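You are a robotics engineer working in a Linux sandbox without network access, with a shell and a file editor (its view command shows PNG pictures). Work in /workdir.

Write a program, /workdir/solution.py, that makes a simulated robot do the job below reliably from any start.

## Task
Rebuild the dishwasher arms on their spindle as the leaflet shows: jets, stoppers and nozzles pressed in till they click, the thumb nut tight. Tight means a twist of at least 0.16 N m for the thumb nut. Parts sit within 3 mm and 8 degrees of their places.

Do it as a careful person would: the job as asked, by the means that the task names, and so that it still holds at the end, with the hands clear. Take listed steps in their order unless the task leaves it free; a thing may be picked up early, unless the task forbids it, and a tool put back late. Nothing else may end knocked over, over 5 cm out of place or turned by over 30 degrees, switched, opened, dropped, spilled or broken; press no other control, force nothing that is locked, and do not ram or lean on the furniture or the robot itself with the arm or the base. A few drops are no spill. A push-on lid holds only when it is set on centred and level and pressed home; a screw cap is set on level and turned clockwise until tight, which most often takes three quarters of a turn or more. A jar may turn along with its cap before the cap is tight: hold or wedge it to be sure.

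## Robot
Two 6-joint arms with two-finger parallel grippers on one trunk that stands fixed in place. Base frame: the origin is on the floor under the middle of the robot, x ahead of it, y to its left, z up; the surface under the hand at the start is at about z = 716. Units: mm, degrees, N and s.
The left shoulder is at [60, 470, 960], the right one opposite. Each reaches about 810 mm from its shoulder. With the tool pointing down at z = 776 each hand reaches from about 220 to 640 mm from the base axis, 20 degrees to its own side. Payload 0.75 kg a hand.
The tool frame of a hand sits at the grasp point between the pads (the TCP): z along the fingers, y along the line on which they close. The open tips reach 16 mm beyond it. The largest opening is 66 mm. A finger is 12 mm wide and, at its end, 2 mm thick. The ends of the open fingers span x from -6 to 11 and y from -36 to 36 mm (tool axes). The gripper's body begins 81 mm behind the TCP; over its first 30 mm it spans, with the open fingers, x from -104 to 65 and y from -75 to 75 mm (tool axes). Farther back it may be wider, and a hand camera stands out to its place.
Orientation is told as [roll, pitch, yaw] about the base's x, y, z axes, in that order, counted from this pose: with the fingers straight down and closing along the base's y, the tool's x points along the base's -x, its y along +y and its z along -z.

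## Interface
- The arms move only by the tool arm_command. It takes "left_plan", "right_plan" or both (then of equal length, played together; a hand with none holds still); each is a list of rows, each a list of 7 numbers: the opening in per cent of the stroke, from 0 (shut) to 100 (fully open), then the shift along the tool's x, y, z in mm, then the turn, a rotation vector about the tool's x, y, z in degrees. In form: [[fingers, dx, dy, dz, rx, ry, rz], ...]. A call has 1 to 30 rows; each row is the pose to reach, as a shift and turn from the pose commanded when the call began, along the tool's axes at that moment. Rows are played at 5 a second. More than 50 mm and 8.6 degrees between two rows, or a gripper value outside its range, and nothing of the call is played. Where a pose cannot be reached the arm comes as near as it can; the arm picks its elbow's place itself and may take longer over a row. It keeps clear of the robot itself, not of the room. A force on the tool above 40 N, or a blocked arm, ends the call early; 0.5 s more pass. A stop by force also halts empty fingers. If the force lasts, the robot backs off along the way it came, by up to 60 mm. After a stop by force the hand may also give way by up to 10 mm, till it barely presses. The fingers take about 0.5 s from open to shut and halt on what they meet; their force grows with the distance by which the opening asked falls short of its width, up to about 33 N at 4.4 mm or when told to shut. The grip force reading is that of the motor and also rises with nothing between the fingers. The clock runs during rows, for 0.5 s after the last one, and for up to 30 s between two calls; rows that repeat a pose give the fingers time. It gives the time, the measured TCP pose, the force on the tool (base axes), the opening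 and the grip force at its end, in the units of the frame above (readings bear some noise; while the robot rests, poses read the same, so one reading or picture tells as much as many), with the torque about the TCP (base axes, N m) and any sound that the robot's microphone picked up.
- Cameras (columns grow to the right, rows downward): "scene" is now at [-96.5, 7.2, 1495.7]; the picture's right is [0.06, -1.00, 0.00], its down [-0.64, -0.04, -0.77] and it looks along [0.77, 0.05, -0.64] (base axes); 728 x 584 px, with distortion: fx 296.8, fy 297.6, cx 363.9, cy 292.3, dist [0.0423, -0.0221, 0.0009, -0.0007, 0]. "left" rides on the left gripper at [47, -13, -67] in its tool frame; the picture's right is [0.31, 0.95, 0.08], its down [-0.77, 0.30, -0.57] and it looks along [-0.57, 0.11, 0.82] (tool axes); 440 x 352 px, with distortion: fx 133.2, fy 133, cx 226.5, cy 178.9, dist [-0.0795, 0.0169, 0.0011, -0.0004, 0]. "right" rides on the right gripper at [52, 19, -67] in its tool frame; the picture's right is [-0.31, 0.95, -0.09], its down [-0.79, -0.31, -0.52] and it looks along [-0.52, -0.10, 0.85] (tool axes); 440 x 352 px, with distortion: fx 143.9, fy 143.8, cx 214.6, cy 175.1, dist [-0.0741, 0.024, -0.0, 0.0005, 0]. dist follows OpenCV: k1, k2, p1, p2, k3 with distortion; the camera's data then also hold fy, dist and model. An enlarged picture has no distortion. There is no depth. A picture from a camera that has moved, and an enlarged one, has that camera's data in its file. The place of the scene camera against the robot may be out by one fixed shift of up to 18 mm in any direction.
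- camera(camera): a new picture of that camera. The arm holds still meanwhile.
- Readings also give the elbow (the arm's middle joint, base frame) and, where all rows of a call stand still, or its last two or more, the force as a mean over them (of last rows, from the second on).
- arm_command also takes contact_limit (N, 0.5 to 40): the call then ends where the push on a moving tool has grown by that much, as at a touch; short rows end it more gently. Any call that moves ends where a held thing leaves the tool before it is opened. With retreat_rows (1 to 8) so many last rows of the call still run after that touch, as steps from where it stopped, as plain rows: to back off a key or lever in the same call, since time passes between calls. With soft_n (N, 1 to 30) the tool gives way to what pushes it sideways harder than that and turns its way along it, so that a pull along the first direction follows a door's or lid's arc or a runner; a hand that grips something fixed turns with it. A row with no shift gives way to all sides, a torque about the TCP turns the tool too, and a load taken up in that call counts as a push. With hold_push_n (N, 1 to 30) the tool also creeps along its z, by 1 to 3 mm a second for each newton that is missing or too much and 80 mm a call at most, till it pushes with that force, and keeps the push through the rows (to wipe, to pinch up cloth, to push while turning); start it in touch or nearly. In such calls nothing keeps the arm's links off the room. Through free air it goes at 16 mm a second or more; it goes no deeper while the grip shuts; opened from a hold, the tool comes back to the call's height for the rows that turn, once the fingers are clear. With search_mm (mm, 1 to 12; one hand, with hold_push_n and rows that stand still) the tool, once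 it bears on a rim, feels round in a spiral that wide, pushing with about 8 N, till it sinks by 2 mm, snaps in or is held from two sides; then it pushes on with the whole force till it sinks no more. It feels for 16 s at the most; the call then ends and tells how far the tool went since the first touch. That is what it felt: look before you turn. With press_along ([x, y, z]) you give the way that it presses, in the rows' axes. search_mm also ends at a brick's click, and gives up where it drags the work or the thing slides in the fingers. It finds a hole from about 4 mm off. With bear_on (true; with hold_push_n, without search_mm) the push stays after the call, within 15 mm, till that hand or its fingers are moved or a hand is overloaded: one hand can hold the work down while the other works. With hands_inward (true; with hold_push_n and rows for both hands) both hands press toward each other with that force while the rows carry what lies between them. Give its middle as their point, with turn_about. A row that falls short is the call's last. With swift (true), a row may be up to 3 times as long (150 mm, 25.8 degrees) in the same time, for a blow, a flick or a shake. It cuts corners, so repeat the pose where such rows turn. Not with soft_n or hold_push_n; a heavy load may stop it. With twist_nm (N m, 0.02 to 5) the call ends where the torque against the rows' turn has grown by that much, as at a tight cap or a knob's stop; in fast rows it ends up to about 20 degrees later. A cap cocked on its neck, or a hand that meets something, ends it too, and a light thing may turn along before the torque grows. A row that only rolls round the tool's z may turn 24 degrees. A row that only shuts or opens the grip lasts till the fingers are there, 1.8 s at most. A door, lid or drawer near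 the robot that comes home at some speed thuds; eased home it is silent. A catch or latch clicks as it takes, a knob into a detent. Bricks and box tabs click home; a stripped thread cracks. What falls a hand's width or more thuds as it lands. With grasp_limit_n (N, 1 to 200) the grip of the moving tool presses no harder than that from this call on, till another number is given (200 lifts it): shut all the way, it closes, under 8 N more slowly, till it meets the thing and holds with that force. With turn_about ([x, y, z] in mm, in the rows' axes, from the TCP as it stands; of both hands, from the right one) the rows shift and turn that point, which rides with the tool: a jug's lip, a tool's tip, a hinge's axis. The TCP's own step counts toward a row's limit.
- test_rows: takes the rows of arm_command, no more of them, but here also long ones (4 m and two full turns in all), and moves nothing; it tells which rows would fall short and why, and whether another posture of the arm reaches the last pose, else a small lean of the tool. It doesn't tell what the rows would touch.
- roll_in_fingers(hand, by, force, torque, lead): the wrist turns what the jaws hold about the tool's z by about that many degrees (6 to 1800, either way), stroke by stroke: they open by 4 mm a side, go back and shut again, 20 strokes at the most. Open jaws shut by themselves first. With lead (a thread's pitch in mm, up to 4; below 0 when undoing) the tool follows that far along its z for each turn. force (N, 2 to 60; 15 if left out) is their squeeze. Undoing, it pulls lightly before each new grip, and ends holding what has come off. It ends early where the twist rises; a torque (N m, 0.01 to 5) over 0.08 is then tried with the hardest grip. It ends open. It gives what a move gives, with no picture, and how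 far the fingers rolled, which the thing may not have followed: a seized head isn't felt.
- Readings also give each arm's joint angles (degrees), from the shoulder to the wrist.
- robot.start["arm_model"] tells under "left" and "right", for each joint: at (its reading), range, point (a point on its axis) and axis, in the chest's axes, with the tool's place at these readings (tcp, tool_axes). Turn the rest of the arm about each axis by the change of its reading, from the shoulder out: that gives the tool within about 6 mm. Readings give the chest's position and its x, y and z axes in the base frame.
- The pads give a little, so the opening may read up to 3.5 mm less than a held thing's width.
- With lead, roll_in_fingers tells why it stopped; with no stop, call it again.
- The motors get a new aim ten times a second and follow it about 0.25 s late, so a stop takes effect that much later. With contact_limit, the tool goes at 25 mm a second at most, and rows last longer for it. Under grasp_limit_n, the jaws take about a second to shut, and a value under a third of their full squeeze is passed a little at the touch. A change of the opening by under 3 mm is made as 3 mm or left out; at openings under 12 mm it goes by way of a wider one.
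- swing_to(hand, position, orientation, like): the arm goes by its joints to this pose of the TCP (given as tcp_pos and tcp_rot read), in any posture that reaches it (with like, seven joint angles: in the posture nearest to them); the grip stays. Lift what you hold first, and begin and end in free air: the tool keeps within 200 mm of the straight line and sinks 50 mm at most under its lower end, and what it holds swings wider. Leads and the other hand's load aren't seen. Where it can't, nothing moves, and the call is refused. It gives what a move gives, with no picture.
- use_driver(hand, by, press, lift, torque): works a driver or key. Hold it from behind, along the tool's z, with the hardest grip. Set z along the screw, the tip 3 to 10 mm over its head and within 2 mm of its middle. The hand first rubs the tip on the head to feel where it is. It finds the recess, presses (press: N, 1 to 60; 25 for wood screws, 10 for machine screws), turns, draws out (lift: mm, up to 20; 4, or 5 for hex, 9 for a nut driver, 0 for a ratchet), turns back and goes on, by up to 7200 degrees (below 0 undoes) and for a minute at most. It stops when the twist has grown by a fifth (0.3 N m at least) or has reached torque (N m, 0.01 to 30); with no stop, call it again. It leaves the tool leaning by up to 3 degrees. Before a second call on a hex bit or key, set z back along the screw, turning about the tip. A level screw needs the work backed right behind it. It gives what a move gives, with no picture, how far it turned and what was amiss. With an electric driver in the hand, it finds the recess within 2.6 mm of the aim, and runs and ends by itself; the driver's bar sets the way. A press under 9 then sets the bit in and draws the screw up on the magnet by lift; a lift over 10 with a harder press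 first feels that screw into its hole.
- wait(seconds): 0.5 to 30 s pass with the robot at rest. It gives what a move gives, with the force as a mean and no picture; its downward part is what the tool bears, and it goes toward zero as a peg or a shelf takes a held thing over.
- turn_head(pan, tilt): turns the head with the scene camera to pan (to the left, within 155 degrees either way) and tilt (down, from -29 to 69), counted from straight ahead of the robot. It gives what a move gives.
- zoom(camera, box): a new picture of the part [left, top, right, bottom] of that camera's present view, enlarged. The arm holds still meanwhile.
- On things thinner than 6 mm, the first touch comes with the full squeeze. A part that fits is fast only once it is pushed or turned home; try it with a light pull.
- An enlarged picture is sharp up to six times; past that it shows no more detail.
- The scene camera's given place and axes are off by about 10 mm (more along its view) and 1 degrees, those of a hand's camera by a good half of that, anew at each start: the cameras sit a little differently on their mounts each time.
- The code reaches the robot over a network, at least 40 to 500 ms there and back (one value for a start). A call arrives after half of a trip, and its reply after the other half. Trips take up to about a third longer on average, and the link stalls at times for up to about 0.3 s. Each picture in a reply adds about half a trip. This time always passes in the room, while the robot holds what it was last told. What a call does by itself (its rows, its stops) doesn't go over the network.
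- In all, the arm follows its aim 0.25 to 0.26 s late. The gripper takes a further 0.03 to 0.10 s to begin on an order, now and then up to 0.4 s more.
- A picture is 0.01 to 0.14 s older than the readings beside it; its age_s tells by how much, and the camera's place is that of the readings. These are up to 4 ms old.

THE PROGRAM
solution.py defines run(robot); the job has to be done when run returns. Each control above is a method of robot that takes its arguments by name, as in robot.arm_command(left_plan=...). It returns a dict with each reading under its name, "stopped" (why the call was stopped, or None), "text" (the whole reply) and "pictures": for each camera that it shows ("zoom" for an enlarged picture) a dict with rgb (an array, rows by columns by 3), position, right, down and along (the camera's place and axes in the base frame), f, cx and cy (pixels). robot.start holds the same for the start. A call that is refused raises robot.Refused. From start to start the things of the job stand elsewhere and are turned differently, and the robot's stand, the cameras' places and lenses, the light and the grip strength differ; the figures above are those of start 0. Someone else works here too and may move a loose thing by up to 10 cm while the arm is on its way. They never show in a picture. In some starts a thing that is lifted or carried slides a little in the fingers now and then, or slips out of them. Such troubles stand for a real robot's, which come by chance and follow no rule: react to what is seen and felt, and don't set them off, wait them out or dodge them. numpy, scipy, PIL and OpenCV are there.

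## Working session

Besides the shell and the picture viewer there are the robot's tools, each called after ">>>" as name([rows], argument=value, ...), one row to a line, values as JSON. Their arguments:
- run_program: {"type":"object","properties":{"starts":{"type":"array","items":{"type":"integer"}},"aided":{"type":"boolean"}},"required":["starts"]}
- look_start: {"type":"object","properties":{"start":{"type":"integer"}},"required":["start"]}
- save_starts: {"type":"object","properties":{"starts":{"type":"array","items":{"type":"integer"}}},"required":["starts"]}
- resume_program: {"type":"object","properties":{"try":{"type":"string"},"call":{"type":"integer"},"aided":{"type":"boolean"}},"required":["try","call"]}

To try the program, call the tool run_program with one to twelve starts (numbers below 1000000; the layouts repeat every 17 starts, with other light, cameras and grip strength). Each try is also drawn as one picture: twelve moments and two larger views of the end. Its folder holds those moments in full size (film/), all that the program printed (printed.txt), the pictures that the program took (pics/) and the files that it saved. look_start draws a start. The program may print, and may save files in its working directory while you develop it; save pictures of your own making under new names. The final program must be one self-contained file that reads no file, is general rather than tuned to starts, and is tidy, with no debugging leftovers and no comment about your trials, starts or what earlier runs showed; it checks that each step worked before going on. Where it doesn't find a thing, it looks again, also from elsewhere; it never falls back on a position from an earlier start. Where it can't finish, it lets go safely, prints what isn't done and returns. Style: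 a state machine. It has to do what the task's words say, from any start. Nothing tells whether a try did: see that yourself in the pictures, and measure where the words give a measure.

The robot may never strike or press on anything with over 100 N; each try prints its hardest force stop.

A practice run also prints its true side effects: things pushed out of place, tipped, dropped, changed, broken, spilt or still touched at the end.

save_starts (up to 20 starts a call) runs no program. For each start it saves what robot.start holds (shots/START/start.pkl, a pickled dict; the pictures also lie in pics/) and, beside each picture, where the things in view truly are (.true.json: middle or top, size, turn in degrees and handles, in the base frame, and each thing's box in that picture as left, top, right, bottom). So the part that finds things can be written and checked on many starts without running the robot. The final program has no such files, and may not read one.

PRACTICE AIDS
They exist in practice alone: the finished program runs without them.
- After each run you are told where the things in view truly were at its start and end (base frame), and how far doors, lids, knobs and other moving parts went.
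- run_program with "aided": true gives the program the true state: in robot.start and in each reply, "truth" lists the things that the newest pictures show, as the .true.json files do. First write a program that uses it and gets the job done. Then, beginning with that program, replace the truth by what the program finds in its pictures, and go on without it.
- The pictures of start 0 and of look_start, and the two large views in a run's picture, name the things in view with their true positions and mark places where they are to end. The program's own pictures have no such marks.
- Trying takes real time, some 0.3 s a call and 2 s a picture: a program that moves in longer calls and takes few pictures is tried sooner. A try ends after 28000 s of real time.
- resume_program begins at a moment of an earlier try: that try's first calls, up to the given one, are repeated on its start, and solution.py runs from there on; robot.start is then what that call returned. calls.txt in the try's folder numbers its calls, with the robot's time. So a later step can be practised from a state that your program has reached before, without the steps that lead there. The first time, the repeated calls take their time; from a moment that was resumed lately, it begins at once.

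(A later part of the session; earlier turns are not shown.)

```bash
cd /workdir && ls -la . src dev && cat dev/build.sh && cat src/a_geom.py src/b_solids.py src/c_kit.py
```

```text
.:
total 84
drwxr-xr-x  9 agent agent  4096 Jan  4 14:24 .
drwxr-xr-x 22 root  root   4096 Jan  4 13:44 ..
drwxr-xr-x  2 agent agent  4096 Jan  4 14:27 __pycache__
drwxr-xr-x  2 agent agent  4096 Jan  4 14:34 dev
drwxr-xr-x  2 agent agent  4096 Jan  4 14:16 pics
drwxr-xr-x 29 agent agent  4096 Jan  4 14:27 runs
drwxr-xr-x 19 agent agent  4096 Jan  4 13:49 shots
-rw-r--r--  1 agent agent 45622 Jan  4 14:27 solution.py
drwxr-xr-x  2 agent agent  4096 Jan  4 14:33 src
drwxr-xr-x  3 agent agent  4096 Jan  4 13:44 start0

dev:
total 132
drwxr-xr-x 2 agent agent 4096 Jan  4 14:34 .
drwxr-xr-x 9 agent agent 4096 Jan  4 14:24 ..
-rw-r--r-- 1 agent agent 1230 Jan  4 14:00 an1.py
-rw-r--r-- 1 agent agent 1073 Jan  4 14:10 an2.py
-rw-r--r-- 1 agent agent 1354 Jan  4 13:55 base0.py
-rwxr-xr-x 1 agent agent  311 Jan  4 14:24 build.sh
-rw-r--r-- 1 agent agent  440 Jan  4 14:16 data.py
-rw-r--r-- 1 agent agent 1920 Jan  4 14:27 debug.py
-rw-r--r-- 1 agent agent 2897 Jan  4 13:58 kin0.py
-rw-r--r-- 1 agent agent 1652 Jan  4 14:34 lib.py
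-rw-r--r-- 1 agent agent  378 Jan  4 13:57 mont.py
-rw-r--r-- 1 agent agent 6410 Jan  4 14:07 off.py
-rw-r--r-- 1 agent agent 1459 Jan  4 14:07 off1.py
-rw-r--r-- 1 agent agent 2763 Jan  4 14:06 off2.py
-rw-r--r-- 1 agent agent  750 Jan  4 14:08 off3.py
-rw-r--r-- 1 agent agent 2265 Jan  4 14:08 off4.py
-rw-r--r-- 1 agent agent 1149 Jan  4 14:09 off5.py
-rw-r--r-- 1 agent agent 2741 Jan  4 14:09 off6.py
-rw-r--r-- 1 agent agent  838 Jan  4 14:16 ortho0.py
-rw-r--r-- 1 agent agent 1469 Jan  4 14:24 replay.py
-rw-r--r-- 1 agent agent  576 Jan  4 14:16 t1.py
-rw-r--r-- 1 agent agent  790 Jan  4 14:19 t2.py
-rw-r--r-- 1 agent agent  810 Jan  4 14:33 t3.py
-rw-r--r-- 1 agent agent 1466 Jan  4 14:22 t4.py
-rw-r--r-- 1 agent agent 1333 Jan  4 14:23 t5.py
-rw-r--r-- 1 agent agent 1042 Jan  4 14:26 t6.py
-rw-r--r-- 1 agent agent  515 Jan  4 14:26 t7.py
-rw-r--r-- 1 agent agent 2408 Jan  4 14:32 t8.py
-rw-r--r-- 1 agent agent  938 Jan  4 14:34 t9.py
-rw-r--r-- 1 agent agent 1084 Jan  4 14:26 u.py
-rw-r--r-- 1 agent agent 2505 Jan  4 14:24 x1.py
-rw-r--r-- 1 agent agent 2115 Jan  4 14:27 x2.py

src:
total 76
drwxr-xr-x 2 agent agent 4096 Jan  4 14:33 .
drwxr-xr-x 9 agent agent 4096 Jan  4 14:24 ..
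-rw-r--r-- 1 agent agent 1820 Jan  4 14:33 a_geom.py
-rw-r--r-- 1 agent agent 7395 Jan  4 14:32 b_solids.py
-rw-r--r-- 1 agent agent 2897 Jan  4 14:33 c_kit.py
-rw-r--r-- 1 agent agent 2774 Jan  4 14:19 d_belief.py
-rw-r--r-- 1 agent agent 9439 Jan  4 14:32 e_view.py
-rw-r--r-- 1 agent agent 5971 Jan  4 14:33 f_chart.py
-rw-r--r-- 1 agent agent 4855 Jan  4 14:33 g_bench.py
-rw-r--r-- 1 agent agent 9553 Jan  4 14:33 h_hand.py
-rw-r--r-- 1 agent agent 4777 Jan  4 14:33 i_plan.py
#!/bin/bash
# build.sh [final | dev | experiment.py]
cd /workdir
if [ "$1" = final ]; then cat src/[a-y]_*.py > solution.py
elif [ "$1" = dev ]; then cat src/[a-y]_*.py dev/debug.py > solution.py
else cat src/[a-y]_*.py "$1" dev/debug.py > solution.py; fi
python3 -m py_compile solution.py && wc -l solution.py
import itertools
from collections import namedtuple

import cv2
import numpy as np
from scipy import ndimage
from scipy.spatial import ConvexHull
from scipy.spatial.transform import Rotation

# ---------------------------------------------------------------- geometry

DEG = np.pi / 180
AHEAD, LEFT, UP = np.eye(3)
FINGERS_DOWN = np.diag([-1.0, 1.0, -1.0])


def turn(vector):
    """Rotation matrix of a rotation vector."""
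    return cv2.Rodrigues(np.asarray(vector, float))[0]


def turn_vector(matrix):
    return Rotation.from_matrix(matrix).as_rotvec()


def frame(origin=(0, 0, 0), axes=None):
    pose = np.eye(4)
    pose[:3, 3] = origin
    if axes is not None:
        pose[:3, :3] = axes
    return pose


def flat(x, y, z=0.0, yaw=0.0):
    """Pose of an upright thing."""
    return frame((x, y, z), turn(UP * yaw))


def inverse(pose):
    return frame(-pose[:3, :3].T @ pose[:3, 3], pose[:3, :3].T)


def apply(pose, points):
    return np.asarray(points, float) @ pose[:3, :3].T + pose[:3, 3]


def nudged(pose, step):
    """The pose shifted by step[:3] and turned by step[3:] about its own origin."""
    return frame(pose[:3, 3] + step[:3], turn(step[3:]) @ pose[:3, :3])


def shifted(pose, shift):
    return frame(pose[:3, 3] + shift, pose[:3, :3])


def gap(pose, other):
    """The step that nudges other onto pose."""
    return np.r_[pose[:3, 3] - other[:3, 3], turn_vector(pose[:3, :3] @ other[:3, :3].T)]


def heading(vector):
    return np.arctan2(vector[1], vector[0])


def yaw_of(pose):
    return heading(pose[:3, 0])


def wrapped(angle, period=2 * np.pi):
    return (angle + period / 2) % period - period / 2


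def length(vector):
    return float(np.linalg.norm(vector))


def unit(vectors):
    return vectors / np.maximum(np.linalg.norm(vectors, axis=-1, keepdims=True), 1e-9)


# ---------------------------------------------------------------- solids and their outlines

# For each paint, the mix of red, green, blue and warmth that is higher inside an outline than outside.
BRIGHT, BLACK, BLUE, RED, YELLOW, NAVY, BRASS = range(7)
PAINT_MIX = np.array([[.5, 0, .5, 0], [-.4, -.5, -.3, 0], [-.8, 0, .6, 0], [.6, -.8, 0, 0], [.8, 0, -.8, 0],
                      [-.3, -1, 1, 0], [0, 0, 0, 1]], np.float32)


def ring(radius, spacing):
    """Outward and tangent directions round a level circle."""
    count = int(np.clip(2 * np.pi * radius / spacing, 12, 72))
    angles = (np.arange(count) + .5) * 2 * np.pi / count
    outward = np.c_[np.cos(angles), np.sin(angles), np.zeros(count)]
    return outward, np.cross(UP, outward)


def slab_span(start, rays, low, high):
    """Where rays enter and leave the range low..high of one coordinate."""
    rays = np.where(np.abs(rays) < 1e-9, 1e-9, rays)
    first, second = (low - start) / rays, (high - start) / rays
    return np.minimum(first, second), np.maximum(first, second)


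class Solid:
    """A convex piece of a thing, in the thing's frame."""
    paint, bevels, corners = BLACK, (0.0, 0.0), None

    def outline(self, eye, spacing):
        """The edges to look for from the eye: runs of points, tangents and outward directions."""
        return []

    def hides(self, eye, rays, grow):
        """Where rays from the eye enter and leave the solid, grown by so much."""
        return np.ones(len(rays)), np.zeros(len(rays))


class Block(Solid):
    """A centred box, seen by the rim of its top."""

    def __init__(self, paint, long, wide, bottom, top):
        self.paint = paint
        self.low, self.high = np.array([-long / 2, -wide / 2, bottom]), np.array([long / 2, wide / 2, top])
        self.corners = np.array(list(itertools.product(*zip(self.low, self.high))))

    def outline(self, eye, spacing):
        parts = []
        for axis, side in itertools.product((0, 1), (-1, 1)):
            along, outward = np.eye(3)[axis], side * np.eye(3)[1 - axis]
            half = self.high[axis] - 1.5
            steps = np.linspace(-half, half, int(np.clip(2 * half / spacing, 3, 130)))
            points = outward * self.high[1 - axis] + UP * self.high[2] + steps[:, None] * along
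            parts.append((points, np.tile(along, (len(steps), 1)), np.tile(outward, (len(steps), 1))))
        return parts

    def hides(self, eye, rays, grow):
        spans = [slab_span(eye[i], rays[:, i], self.low[i] - grow, self.high[i] + grow) for i in range(3)]
        return np.max([s[0] for s in spans], 0), np.min([s[1] for s in spans], 0)


class Slab(Block):
    """A painted box, seen by its silhouette."""

    def outline(self, eye, spacing):
        return [(points - UP * (self.high - self.low) * ((eye - points[0]) @ outward[0] > 0), tangents, outward)
                for points, tangents, outward in super().outline(eye, spacing)]


class Post(Solid):
    """An upright cylinder that only hides what is behind it."""

    def __init__(self, paint, diameter, bottom, top, x=0.0, y=0.0):
        self.paint, self.radius, self.bottom, self.top = paint, diameter / 2, bottom, top
        self.centre = np.array([x, y, 0.0])
        self.corners = np.vstack([self.centre + ring(self.radius, 5)[0] * self.radius + UP * z for z in (bottom, top)])

    def hides(self, eye, rays, grow):
        offset = (eye - self.centre)[:2]
        a = (rays[:, :2] ** 2).sum(1) + 1e-9
        b = rays[:, :2] @ offset
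        square = b * b - a * (offset @ offset - (self.radius + grow) ** 2)
        root = np.where(square > 0, np.sqrt(np.abs(square)), -1.0)
        enter, leave = slab_span(eye[2], rays[:, 2], self.bottom - grow, self.top + grow)
        return np.maximum(enter, (-b - root) / a), np.minimum(leave, (-b + root) / a)


class Disc(Post):
    """A cylinder with mirroring sides, seen by the rim of its top."""

    def outline(self, eye, spacing):
        outward, tangents = ring(self.radius, spacing)
        return [(self.centre + outward * self.radius + UP * self.top, tangents, outward)]


class Drum(Post):
    """A painted cylinder with bevelled ends, seen by its silhouette."""

    def __init__(self, paint, diameter, bottom, top, bevels=(0.0, 0.0)):
        super().__init__(paint, diameter, bottom, top)
        self.bevels = bevels

    def outline(self, eye, spacing):
        outward, tangents = ring(self.radius, spacing)
        (lower, upper), r = self.bevels, self.radius
        corners = [(r - lower, self.bottom), (r, self.bottom + lower), (r, self.top - upper), (r - upper, self.top)]
        faces = [(0, -1), (1, -1), (1, 0), (1, 1), (0, 1)]
        parts = []
        for (radius, z), before, after in zip(corners, faces, faces[1:]):
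            points = outward * radius + UP * z
            normals = [outward * side + UP * rise for side, rise in (before, after)]
            facing = [((eye - points) * normal).sum(1) > 0 for normal in normals]
            edge = facing[0] != facing[1]
            parts.append((points[edge], tangents[edge], unit(normals[0] + normals[1])[edge]))
        away = length(eye[:2])
        if away > 1.5 * r:
            low, high = self.bottom + lower, self.top - upper
            count = int(np.clip((high - low) * away / length(eye) / spacing, 1, 12))
            heights = low + (np.arange(count) + .5) / count * (high - low)
            for side in (-1, 1):
                normal = turn(UP * (heading(eye) + side * np.arccos(r / away)))[:, 0]
                parts.append((normal * r + heights[:, None] * UP, np.tile(UP, (count, 1)), np.tile(normal, (count, 1))))
        return parts


class Hole(Solid):
    """The mouth of a bore in a top face."""

    def __init__(self, paint, diameter, z, x=0.0):
        self.paint, self.radius, self.centre = paint, diameter / 2, np.array([x, 0.0, z])

    def outline(self, eye, spacing):
        if eye[2] <= self.centre[2]:
            return []
        outward, tangents = ring(self.radius, spacing)
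        return [(self.centre + outward * self.radius, tangents, -outward)]



class Hull(Solid):
    """The hull of rectangles, each given as its z, its span in x and its span in y."""

    def __init__(self, sections, side=1):
        self.side = side
        self.corners = np.array([(x, side * y, z) for z, xs, ys in sections for x in xs for y in ys], float)
        self.planes = ConvexHull(self.corners).equations

    def hides(self, eye, rays, grow):
        speed = rays @ self.planes[:, :3].T + 1e-9
        cross = (grow - self.planes @ np.r_[eye, 1]) / speed
        return np.where(speed < 0, cross, -np.inf).max(1), np.where(speed > 0, cross, np.inf).min(1)


class Blade(Hull):
    """The tapered end of a finger, seen by three of its edges."""

    def outline(self, eye, spacing):
        edges = [((7.46, 1.87, 16), (.202, .44, -1), (1, 1, 0), 2, 30)]
        if self.side * eye[1] < -6:
            edges += [((-2.46, -.07, 16), (-.354, .098, -1), (-1, 0, 0), 2, 40),
                      ((2.5, -.07, 16), (.5, 0, 0), (0, 0, 1), -7, 7)]
        mirror = np.array([1, self.side, 1])
        parts = []
        for origin, along, outward, first, last in edges:
            points = origin + np.arange(first, last + .1, 2)[:, None] * along
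            parts.append(tuple(np.broadcast_to(v, points.shape) * mirror for v in (points, along, outward)))
        return parts


# ---------------------------------------------------------------- the kit and the gripper (mm)

class Kind:
    """A sort of thing. Its origin is the middle of its foot; it is gripped between the heights grip, where it is width across."""

    def __init__(self, name, solids, width=0.0, grip=(0, 0)):
        self.name, self.solids, self.width, self.grip = name, solids, width, grip
        self.paint = solids[0].paint
        self.bodies = [solid for solid in solids if solid.corners is not None]
        self.corners = np.vstack([solid.corners for solid in self.bodies])
        self.height = self.corners[:, 2].max()


STEM = 10


def plug(name, paint, head, stem):
    return Kind(name, [Drum(paint, head, STEM, 22, (0, 1.5)), Drum(paint, stem, 0, STEM, (1, 0))], head, (STEM, 22))


def mirrored(*places):
    return [side * place for place in places for side in (-1, 1)]


JET_HOLES, STOPPER_HOLES, NOZZLE_HOLES = mirrored(55, 95, 135), mirrored(174), mirrored(75, 140)
TRAY_SEATS = [(x, y, 16 - STEM) for x in (-45, 0, 45) for y in mirrored(22)]

SPINDLE = Kind('spindle', [Slab(NAVY, 109.5, 69.5, .3, 7.7), Disc(BRIGHT, 39.2, 7.6, 35), Post(BRIGHT, 13, 35, 105),
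                           Disc(BRIGHT, 5.8, 35, 112.6)]
               + [Disc(BRIGHT, 8.9, 7.6, 12.4, x, y) for x in mirrored(43) for y in mirrored(24)])
WASH_ARM = Kind('wash arm', [Block(BRIGHT, 379.7, 33.7, 0, 20), Disc(BRIGHT, 47.1, 0, 25.8), Hole(BRIGHT, 13.5, 25.8)]
                + [Hole(BRIGHT, 11.85, 20, x) for x in JET_HOLES] + [Hole(BRIGHT, 17.5, 20, x) for x in STOPPER_HOLES],
                48, (0, 26))
RINSE_ARM = Kind('rinse arm', [Block(BRIGHT, 309.7, 19.7, 0, 16), Disc(BRIGHT, 35.4, 0, 19.9), Hole(BRIGHT, 13.4, 19.9)]
                 + [Hole(BRIGHT, 9.15, 16, x) for x in NOZZLE_HOLES], 36, (0, 20))
TRAY = Kind('tray', [Block(BRIGHT, 126, 80, 0, 16)])
JET, STOPPER, NOZZLE = plug('jet', BLUE, 18, 10), plug('stopper', BLACK, 23, 16), plug('nozzle', RED, 15, 8)
WASHER = Kind('thrust washer', [Drum(YELLOW, 34, 0, 6, (.6, .6)), Hole(YELLOW, 13.3, 6)], 34, (0, 6))
BUSH = Kind('spacer bush', [Drum(BLACK, 24, 0, 16, (.5, .5))], 24, (0, 16))
NUT = Kind('thumb nut', [Drum(BRASS, 31.1, .6, 15.3, (.3, 1))], 31, (0, 15))

BLADE = [(16.5, (-3, 8), (-.3, 2.3)), (-30, (-19, 17), (4, 22.5)), (-56, (-28, 15), (6.5, 30))]
KNUCKLE = [(-27, (0, 17), (4, 20)), (-35, (0, 22), (4.5, 21)), (-45, (0, 23), (5.5, 24)), (-58, (-20, 20), (7, 30))]
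CARRIAGE = [(-50, (-26, 27), (6, 30)), (-76, (-21, 21), (7, 30))]
RAIL = [(-76, (-21, 21), (-77, 77)), (-98, (-38, 32), (-77, 77)), (-112, (-38, 32), (-77, 77))]
HAND_CAMERA = [(-67, (42, 62), (-30, 30)), (-82, (20, 70), (-30, 30)), (-96, (20, 62), (-30, 30))]
BRACKET = [(-93, (-104, -92), (-25, 25)), (-118, (-114, -40), (-25, 25)), (-140, (-80, -40), (-25, 25))]
FINGERS = {side: Kind('finger', [Blade(BLADE, side), Hull(KNUCKLE, side)]) for side in (-1, 1)}
```

```bash
cd /workdir && cat src/d_belief.py src/e_view.py src/f_chart.py
```

```text
# ---------------------------------------------------------------- what is believed

MM_AND_DEGREES = np.array([1, 1, 1, DEG, DEG, DEG])


def spread(level=0.0, height=0.0, tilt=0.0, yaw=0.0):
    """Standard deviations of a pose, in mm and degrees."""
    return np.array([level, level, height, tilt, tilt, yaw], float)


class Belief:
    """Mean and covariance of all that is uncertain: the robot's errors and the places of things."""

    def __init__(self):
        self.mean, self.cov = np.zeros(0), np.zeros((0, 0))

    def add(self, deviations):
        span = slice(len(self.mean), len(self.mean) + len(deviations))
        self.mean, self.cov = np.pad(self.mean, (0, len(deviations))), np.pad(self.cov, (0, len(deviations)))
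        self.loosen(span, deviations)
        return span

    def loosen(self, span, deviations, keep=1.0):
        self.mean[span] *= keep
        self.cov[span] *= keep
        self.cov[:, span] *= keep
        self.cov[span, span] += np.diag(np.square(deviations))

    def root(self):
        """A matrix that turns unit noise into noise with this covariance."""
        values, vectors = np.linalg.eigh(self.cov)
        return vectors[:, values > 1e-9] * np.sqrt(values[values > 1e-9])


def twists(origins, axes):
    """Columns of speed at the bench's origin and of turn, for a degree about each axis."""
    return np.c_[np.cross(origins, axes), axes].T * DEG


class Link:
    """A frame that rides on a parent (None is the bench top), at an uncertain offset."""

    def __init__(self, belief, parent=None, local=frame(), deviations=spread()):
        self.belief, self.parent, self.local = belief, parent, local
        self.span = belief.add(deviations)

    def put(self, parent, local, deviations):
        self.parent, self.local = parent, local
        self.belief.loosen(self.span, deviations, keep=0)

    def loosen(self, deviations):
        self.belief.loosen(self.span, deviations)

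    def step(self):
        return self.belief.mean[self.span] * MM_AND_DEGREES

    def offset(self):
        return nudged(self.local, self.step())

    def pose(self):
        return self.parent.pose() @ self.offset() if self.parent else self.offset()

    def motion(self):
        """The frame's twist for a unit change in each entry of the belief."""
        if self.parent:
            motion, axes = self.parent.motion(), self.parent.pose()[:3, :3]
        else:
            motion, axes = np.zeros((6, len(self.belief.mean))), np.eye(3)
        motion[:, self.span] = np.c_[np.r_[axes, np.zeros((3, 3))], twists(self.pose()[:3, 3], axes.T)]
        return motion


class Thing(Link):
    def __init__(self, belief, kind, parent=None):
        super().__init__(belief, parent)
        self.kind, self.found = kind, False


# ---------------------------------------------------------------- fitting outlines to pictures

MATCH = .55         # the share of an outline that must lie on edges
FEWEST_POINTS = 10  # with less of an outline in sight, a picture tells nothing of the thing

Outline = namedtuple('Outline', 'pixels normals paints owners flow')


def camera_pose(picture):
    axes = np.c_[picture['right'], picture['down'], picture['along']]
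    return frame(picture['position'], Rotation.from_matrix(axes).as_matrix())


def with_warmth(colours, floor, scale):
    """The colours with a fourth channel that tells red from blue whatever the shading."""
    red, blue = colours[..., 0], colours[..., 2]
    return np.dstack([colours, scale * (red - blue) / (red + blue + floor)])


def slopes(rgb, blur):
    """For each pixel and paint, the direction in which the paint fades: of unit length on a clear edge."""
    smooth = with_warmth(cv2.GaussianBlur(rgb, (0, 0), blur), 30, 120)
    across, down = (cv2.Sobel(smooth, -1, 1 - axis, axis, scale=-1 / 8) @ PAINT_MIX.T for axis in (0, 1))
    size = np.sqrt(across ** 2 + down ** 2 + 6)
    return across / size, down / size


def balanced(rgb):
    """The picture without its cast toward red or blue."""
    pixels = rgb[::4, ::4].reshape(-1, 3) + 1.0
    red, _, blue = pixels[pixels[:, 1] >= np.median(pixels[:, 1])].T
    return (rgb * np.median(red / blue) ** np.array([-.5, 0, .5])).astype(np.float32)


class View:
    """An undistorted picture, with the link of the camera that took it and the things that may show in it."""

    def __init__(self, picture, camera, things):
        self.rgb, self.camera, self.things, self.belief = balanced(picture['rgb']), camera, things, camera.belief
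        self.focal, self.centre = picture['f'], np.array([picture['cx'], picture['cy']])
        self.size = np.array(self.rgb.shape[1::-1])
        self.light = cv2.GaussianBlur((self.rgb / 255) ** 2.2, (0, 0), .8)
        self.slopes = slopes(self.rgb, 2)

    def project(self, points):
        """Pixels of points, and how far inside the picture they are."""
        seen = apply(inverse(self.camera.pose()), points)
        pixels = seen[..., :2] / np.maximum(seen[..., 2:], 1e-3) * self.focal + self.centre
        return pixels, np.minimum(pixels, self.size - 1 - pixels).min(-1)

    def in_sight(self, points, owners, things):
        eye = self.camera.pose()[:3, 3]
        clear = np.ones(len(points), bool)
        for index, thing in enumerate(things + [other for other in self.things if other.found and other not in things]):
            back = inverse(thing.pose())
            start = apply(back, eye)
            rays = apply(back, points) - start
            for solid in thing.kind.bodies:
                enter, leave = solid.hides(start, rays, .7)
                behind = (enter < leave) & (leave > 0) & (enter < 1)
                if isinstance(solid, Hull):
                    clear &= ~behind | (owners == index)
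                elif behind.any():
                    core_enter, core_leave = solid.hides(start, rays, -.3 - max(solid.bevels))
                    clear &= ~(behind & ((leave < 1) | (core_enter < np.minimum(core_leave, 1))))
        return clear

    def outline(self, things):
        """Where the belief puts the things' edges, and how they move in the picture as the belief changes."""
        camera = self.camera.pose()
        rows = [np.zeros((0, 11))]
        for index, thing in enumerate(things):
            pose = thing.pose()
            eye = apply(inverse(pose), camera[:3, 3])
            for solid in thing.kind.solids:
                for points, tangents, outward in solid.outline(eye, min(4 * length(eye) / self.focal, 3)):
                    rows.append(np.c_[apply(pose, points), tangents @ pose[:3, :3].T, outward @ pose[:3, :3].T,
                                      np.tile((solid.paint, index), (len(points), 1))])
        rows = np.vstack(rows)
        rows = rows[(self.project(rows[:, :3])[1] > 3) & ((rows[:, :3] - camera[:3, 3]) @ camera[:3, 2] < 1.3 * self.focal)]
        rows = rows[self.in_sight(rows[:, :3], rows[:, 10], things)]
        points = rows[:, :3]
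        seen = apply(inverse(camera), points)
        gain = (camera[:3, :2].T - (seen[:, :2] / seen[:, 2:])[..., None] * camera[:3, 2]) * self.focal / seen[:, 2:, None]
        normals = unit(np.einsum('nij,nj->ni', gain, rows[:, 3:6]))[:, ::-1] * (1, -1)
        normals *= np.sign(np.einsum('ni,nij,nj->n', normals, gain, rows[:, 6:9]))[:, None]
        paints, owners = rows[:, 9:].T.astype(int)
        levers = np.concatenate([gain, np.cross(points[:, None], gain)], 2)
        flow = np.zeros((len(points), 2, len(self.belief.mean)))
        own_motion = self.camera.motion()
        for index in np.unique(owners):
            flow[owners == index] = levers[owners == index] @ (things[index].motion() - own_motion)
        return Outline(self.project(points)[0], normals, paints, owners, flow)

    def rough_match(self, outline, root):
        """The likeliest draw from the belief that lays the outline near edges."""
        pixels, normals, paints, _, flow = (values[::len(outline.pixels) // 300 + 1] for values in outline)
        shifts, sizes, modes = np.linalg.svd(flow.reshape(2 * len(pixels), -1) @ root, full_matrices=False)
        wide = sizes * np.abs(shifts).max(0) > 1.5
        if not wide.any():
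            return np.zeros(root.shape[1])
        dice = np.random.default_rng(0)
        best = np.zeros((1, wide.sum()))
        for scatter in (1.3, .5, .2, .07):
            draws = np.resize(best, (1200, wide.sum()))
            draws[len(best):] += scatter * dice.standard_normal(draws[len(best):].shape)
            moved = pixels + ((draws * sizes[wide]) @ shifts[:, wide].T).reshape(len(draws), -1, 2)
            x, y = np.clip(moved + .5, 0, self.size - 1).astype(int).T
            fit = sum(slope[y, x, paints[:, None]] * normal[:, None] for slope, normal in zip(self.slopes, normals.T))
            best = draws[np.argsort(.5 * (draws ** 2).sum(1) - (np.maximum(fit, 0) ** 3).sum(0))[:12]]
        return best[0] @ modes[wide]

    def nearest_edges(self, outline, reach):
        """How far outward of each point an edge of its paint lies, in pixels, and how clear it is, from 0 to 1."""
        steps = np.arange(-reach - 1, reach + 1.01, .5)
        places = (outline.pixels[:, None] + steps[:, None] * outline.normals[:, None]).astype(np.float32)
        light = cv2.remap(self.light, places, None, cv2.INTER_CUBIC, borderMode=cv2.BORDER_REPLICATE)
        exposure = 116 / (np.abs(light).mean((1, 2))[:, None] + .003) ** .55
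        paint = np.einsum('nsc,nc->ns', with_warmth(light, .012, 60 / exposure), PAINT_MIX[outline.paints]) * exposure
        fall = paint[:, :-2] - paint[:, 2:]
        before, here, after = fall[:, :-2], fall[:, 1:-1], fall[:, 2:]
        peaks = np.where((here >= before) & (here > after) & (here > 3), here, 0)
        best = np.arange(len(peaks)), (peaks * np.exp(-(steps[2:-2] / reach) ** 2)).argmax(1)
        fine = .25 * (before[best] - after[best]) / np.minimum(before[best] - 2 * here[best] + after[best], -1e-6)
        return steps[2:-2][best[1]] + np.clip(fine, -.5, .5), np.minimum(peaks[best] / 8, 1)

    def match(self, things):
        """Fits the things' outlines. Gives each one's score and the belief that follows from those that match."""
        prior, root = self.belief.mean, self.belief.root()
        outline = self.outline(things)
        if len(outline.pixels) < FEWEST_POINTS:
            return {}, prior, self.belief.cov
        draw = self.rough_match(outline, root)
        for reach in (6, 3, 2):
            self.belief.mean = prior + root @ draw
            outline = self.outline(things)
            self.belief.mean = prior
            if len(outline.pixels) < FEWEST_POINTS:
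                return {}, prior, self.belief.cov
            offsets, clearness = self.nearest_edges(outline, reach)
            gain = np.einsum('ni,nij->nj', outline.normals, outline.flow) @ root
            wanted = offsets + gain @ draw
            counts = np.bincount(outline.owners, minlength=len(things))
            trust = clearness * 4 / (1 + counts[outline.owners] / 80)
            for scale in np.geomspace(reach / 2, .5, 4):
                weights = trust / (1 + ((wanted - gain @ draw) / scale) ** 2)
                draw = np.linalg.solve(gain.T * weights @ gain + np.eye(len(draw)), gain.T * weights @ wanted)
        hits = np.bincount(outline.owners, clearness * (np.abs(wanted - gain @ draw) < 1.2), len(things))
        shares = hits / np.maximum(counts, FEWEST_POINTS)
        weights *= shares[outline.owners] >= MATCH
        doubt = np.linalg.inv(gain.T * weights @ gain + np.eye(len(draw)))
        scores = {thing: share for thing, share, count in zip(things, shares, counts) if count >= FEWEST_POINTS}
        return scores, prior + root @ doubt @ (gain.T * weights @ wanted), root @ doubt @ root.T

    def absorb(self, things):
        """Updates the belief from the things that match; gives the score of each thing in sight."""
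        scores = {}
        while things:
            latest, self.belief.mean, self.belief.cov = self.match(things)
            scores.update(latest)
            things = [thing for thing, score in latest.items() if score < MATCH]
            if len(things) == len(latest):
                break
        return scores


# ---------------------------------------------------------------- the bench from above

CHART_LOW, CHART_HIGH, CELL = np.array([200, -680]), np.array([860, 460]), 2
CHART = np.dstack(np.meshgrid(*map(np.arange, CHART_LOW, CHART_HIGH, (CELL, CELL)), 0.0))


def cells(points):
    """Index into a chart for each point."""
    spots = np.clip((points[..., :2] - CHART_LOW) / CELL + .5, 0, np.array(CHART.shape[1::-1]) - 1).astype(int)
    return spots[..., 1], spots[..., 0]


def patch(points):
    """The cells of a chart that lie within the hull of the points."""
    corners = cv2.convexHull(((points[:, :2] - CHART_LOW) / CELL * 16).astype(np.int32))
    return cv2.fillConvexPoly(np.zeros(CHART.shape[:2], np.uint8), corners, 1, shift=4) > 0


def widened(chart, margin):
    size = 2 * round(margin / CELL) + 1
    return cv2.dilate(chart.astype(np.float32), cv2.getStructuringElement(cv2.MORPH_ELLIPSE, (size, size)))


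class Chart:
    """The scene camera's views, laid onto a level plane at some height over the bench top."""

    def __init__(self, views, level=16):
        self.eye, self.level = views[0].camera.pose()[:3, 3], level
        self.rgb, inside = np.zeros(CHART.shape, np.float32), np.zeros(CHART.shape[:2])
        for view in views:
            pixels, depth = view.project(CHART + UP * self.level)
            picture = cv2.remap(cv2.blur(view.rgb, (3, 3)), pixels.astype(np.float32), None, cv2.INTER_LINEAR)
            self.rgb[depth > inside] = picture[depth > inside]
            inside = np.maximum(inside, depth)
        self.seen = inside > 0
        tint = self.tint()
        red, green, blue = tint.transpose(2, 0, 1)
        self.covered = self.seen & ((np.abs(tint.mean(2) + .1) > .5) | (np.ptp(tint, axis=2) > .28))
        golden = (green - blue > .5) & (red - green > .15)
        self.painted = {BLUE: (blue - red > .7) & (blue - green > .45), RED: (red - green > 1.2) & (red - blue > 1),
                        YELLOW: golden, BRASS: golden, BLACK: (green < -.7) & (np.abs(red - blue - .25) < .7)}

    def tint(self):
        """The logarithm of each cell's colour over that of the bare bench."""
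        light = np.log((self.rgb / 255) ** 2.2 + .004)
        light -= np.median(light[self.seen], 0)
        x, y = ((CHART[..., :2] - CHART_LOW) / (CHART_HIGH - CHART_LOW) * 2 - 1).transpose(2, 0, 1)
        terms = np.dstack([x ** i * y ** j for i in range(5) for j in range(5 - i)])
        tint = light
        for limit in (.5, .35, .25, .2, .2):
            bare = self.seen & (np.abs(tint).max(2) < limit)
            known = terms[bare]
            tint = light - terms @ np.linalg.solve(known.T @ known + 40 * np.eye(15), known.T @ light[bare])
        return tint

    def along_sight(self, points, z):
        """Where the lines of sight through the points have the height z."""
        return self.eye + (points - self.eye) * (z - self.eye[2]) / (points[..., 2:] - self.eye[2])

    def shadow(self, things):
        """The cells in which the things show."""
        shadow = np.zeros(CHART.shape[:2], bool)
        for thing in things:
            for solid in thing.kind.bodies:
                shadow |= patch(self.along_sight(apply(thing.pose(), solid.corners), self.level))
        return shadow

    def clutter(self, things):
        """The heights of all else on the bench: small things are taken to be low, large ones to slope up like a leaflet."""
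        other = self.covered & (widened(self.shadow(things), 8) == 0)
        other = ndimage.binary_fill_holes(ndimage.binary_opening(other, iterations=2))
        labels = ndimage.label(other)[0]
        large = other & (np.bincount(labels.ravel())[labels] * CELL ** 2 > 3000)
        columns = np.arange(large.shape[1])
        behind_foot = columns - np.maximum.accumulate(np.where(large, 0, columns), axis=1)
        return np.where(large, np.minimum(10 + 1.8 * CELL * behind_foot, 280), 22 * other)

    def blobs(self, paint, skip):
        """The middles of the spots of this paint that are of a small part's size."""
        spots = (self.painted[paint] & self.seen & ~skip).astype(np.uint8)
        for operation in (cv2.MORPH_CLOSE, cv2.MORPH_OPEN):
            spots = cv2.morphologyEx(spots, operation, np.ones((3, 3)))
        _, _, stats, middles = cv2.connectedComponentsWithStats(spots)
        return [np.r_[CHART_LOW + middle * CELL, self.level] for (_, _, wide, high, area), middle in zip(stats, middles)
                if area * CELL ** 2 > 70 and max(wide, high) * CELL < 70]

    def likely_poses(self, kind, skip, count=3):
        """The poses at which the rim and the holes of a large thing lie best on edges."""
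        top = kind.solids[0].high[2]
        runs = [run for solid in kind.solids if solid.paint == kind.paint for run in solid.outline(UP * 1000, 3)]
        points, outward = (np.vstack([run[column] for run in runs]) for column in (0, 2))
        half = int(np.linalg.norm(points[:, :2], axis=1).max() / CELL) + 2
        edges = [np.ascontiguousarray(slope[..., kind.paint]) for slope in slopes(self.rgb, 1)]
        scores, yaws = np.zeros((2,) + CHART.shape[:2])
        for yaw in np.linspace(-np.pi, 0, half, endpoint=False):
            x, y, _ = np.round(points @ turn(UP * yaw).T / CELL).astype(int).T + half
            kernels = np.zeros((2, 2 * half + 1, 2 * half + 1), np.float32)
            kernels[:, y, x] = turn(UP * yaw)[:2] @ outward.T
            score = sum(cv2.filter2D(edge, -1, kernel, borderType=cv2.BORDER_CONSTANT) for edge, kernel in zip(edges, kernels))
            yaws[score > scores] = yaw
            scores = np.maximum(scores, score)
        scores[skip] = 0
        poses = []
        for _ in range(count):
            best = np.unravel_index(scores.argmax(), scores.shape)
            poses.append(flat(*self.along_sight(CHART[best] + UP * self.level, top)[:2], yaw=yaws[best]))
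            scores[np.linalg.norm(CHART - CHART[best], axis=2) < 20] = 0
        return poses
```

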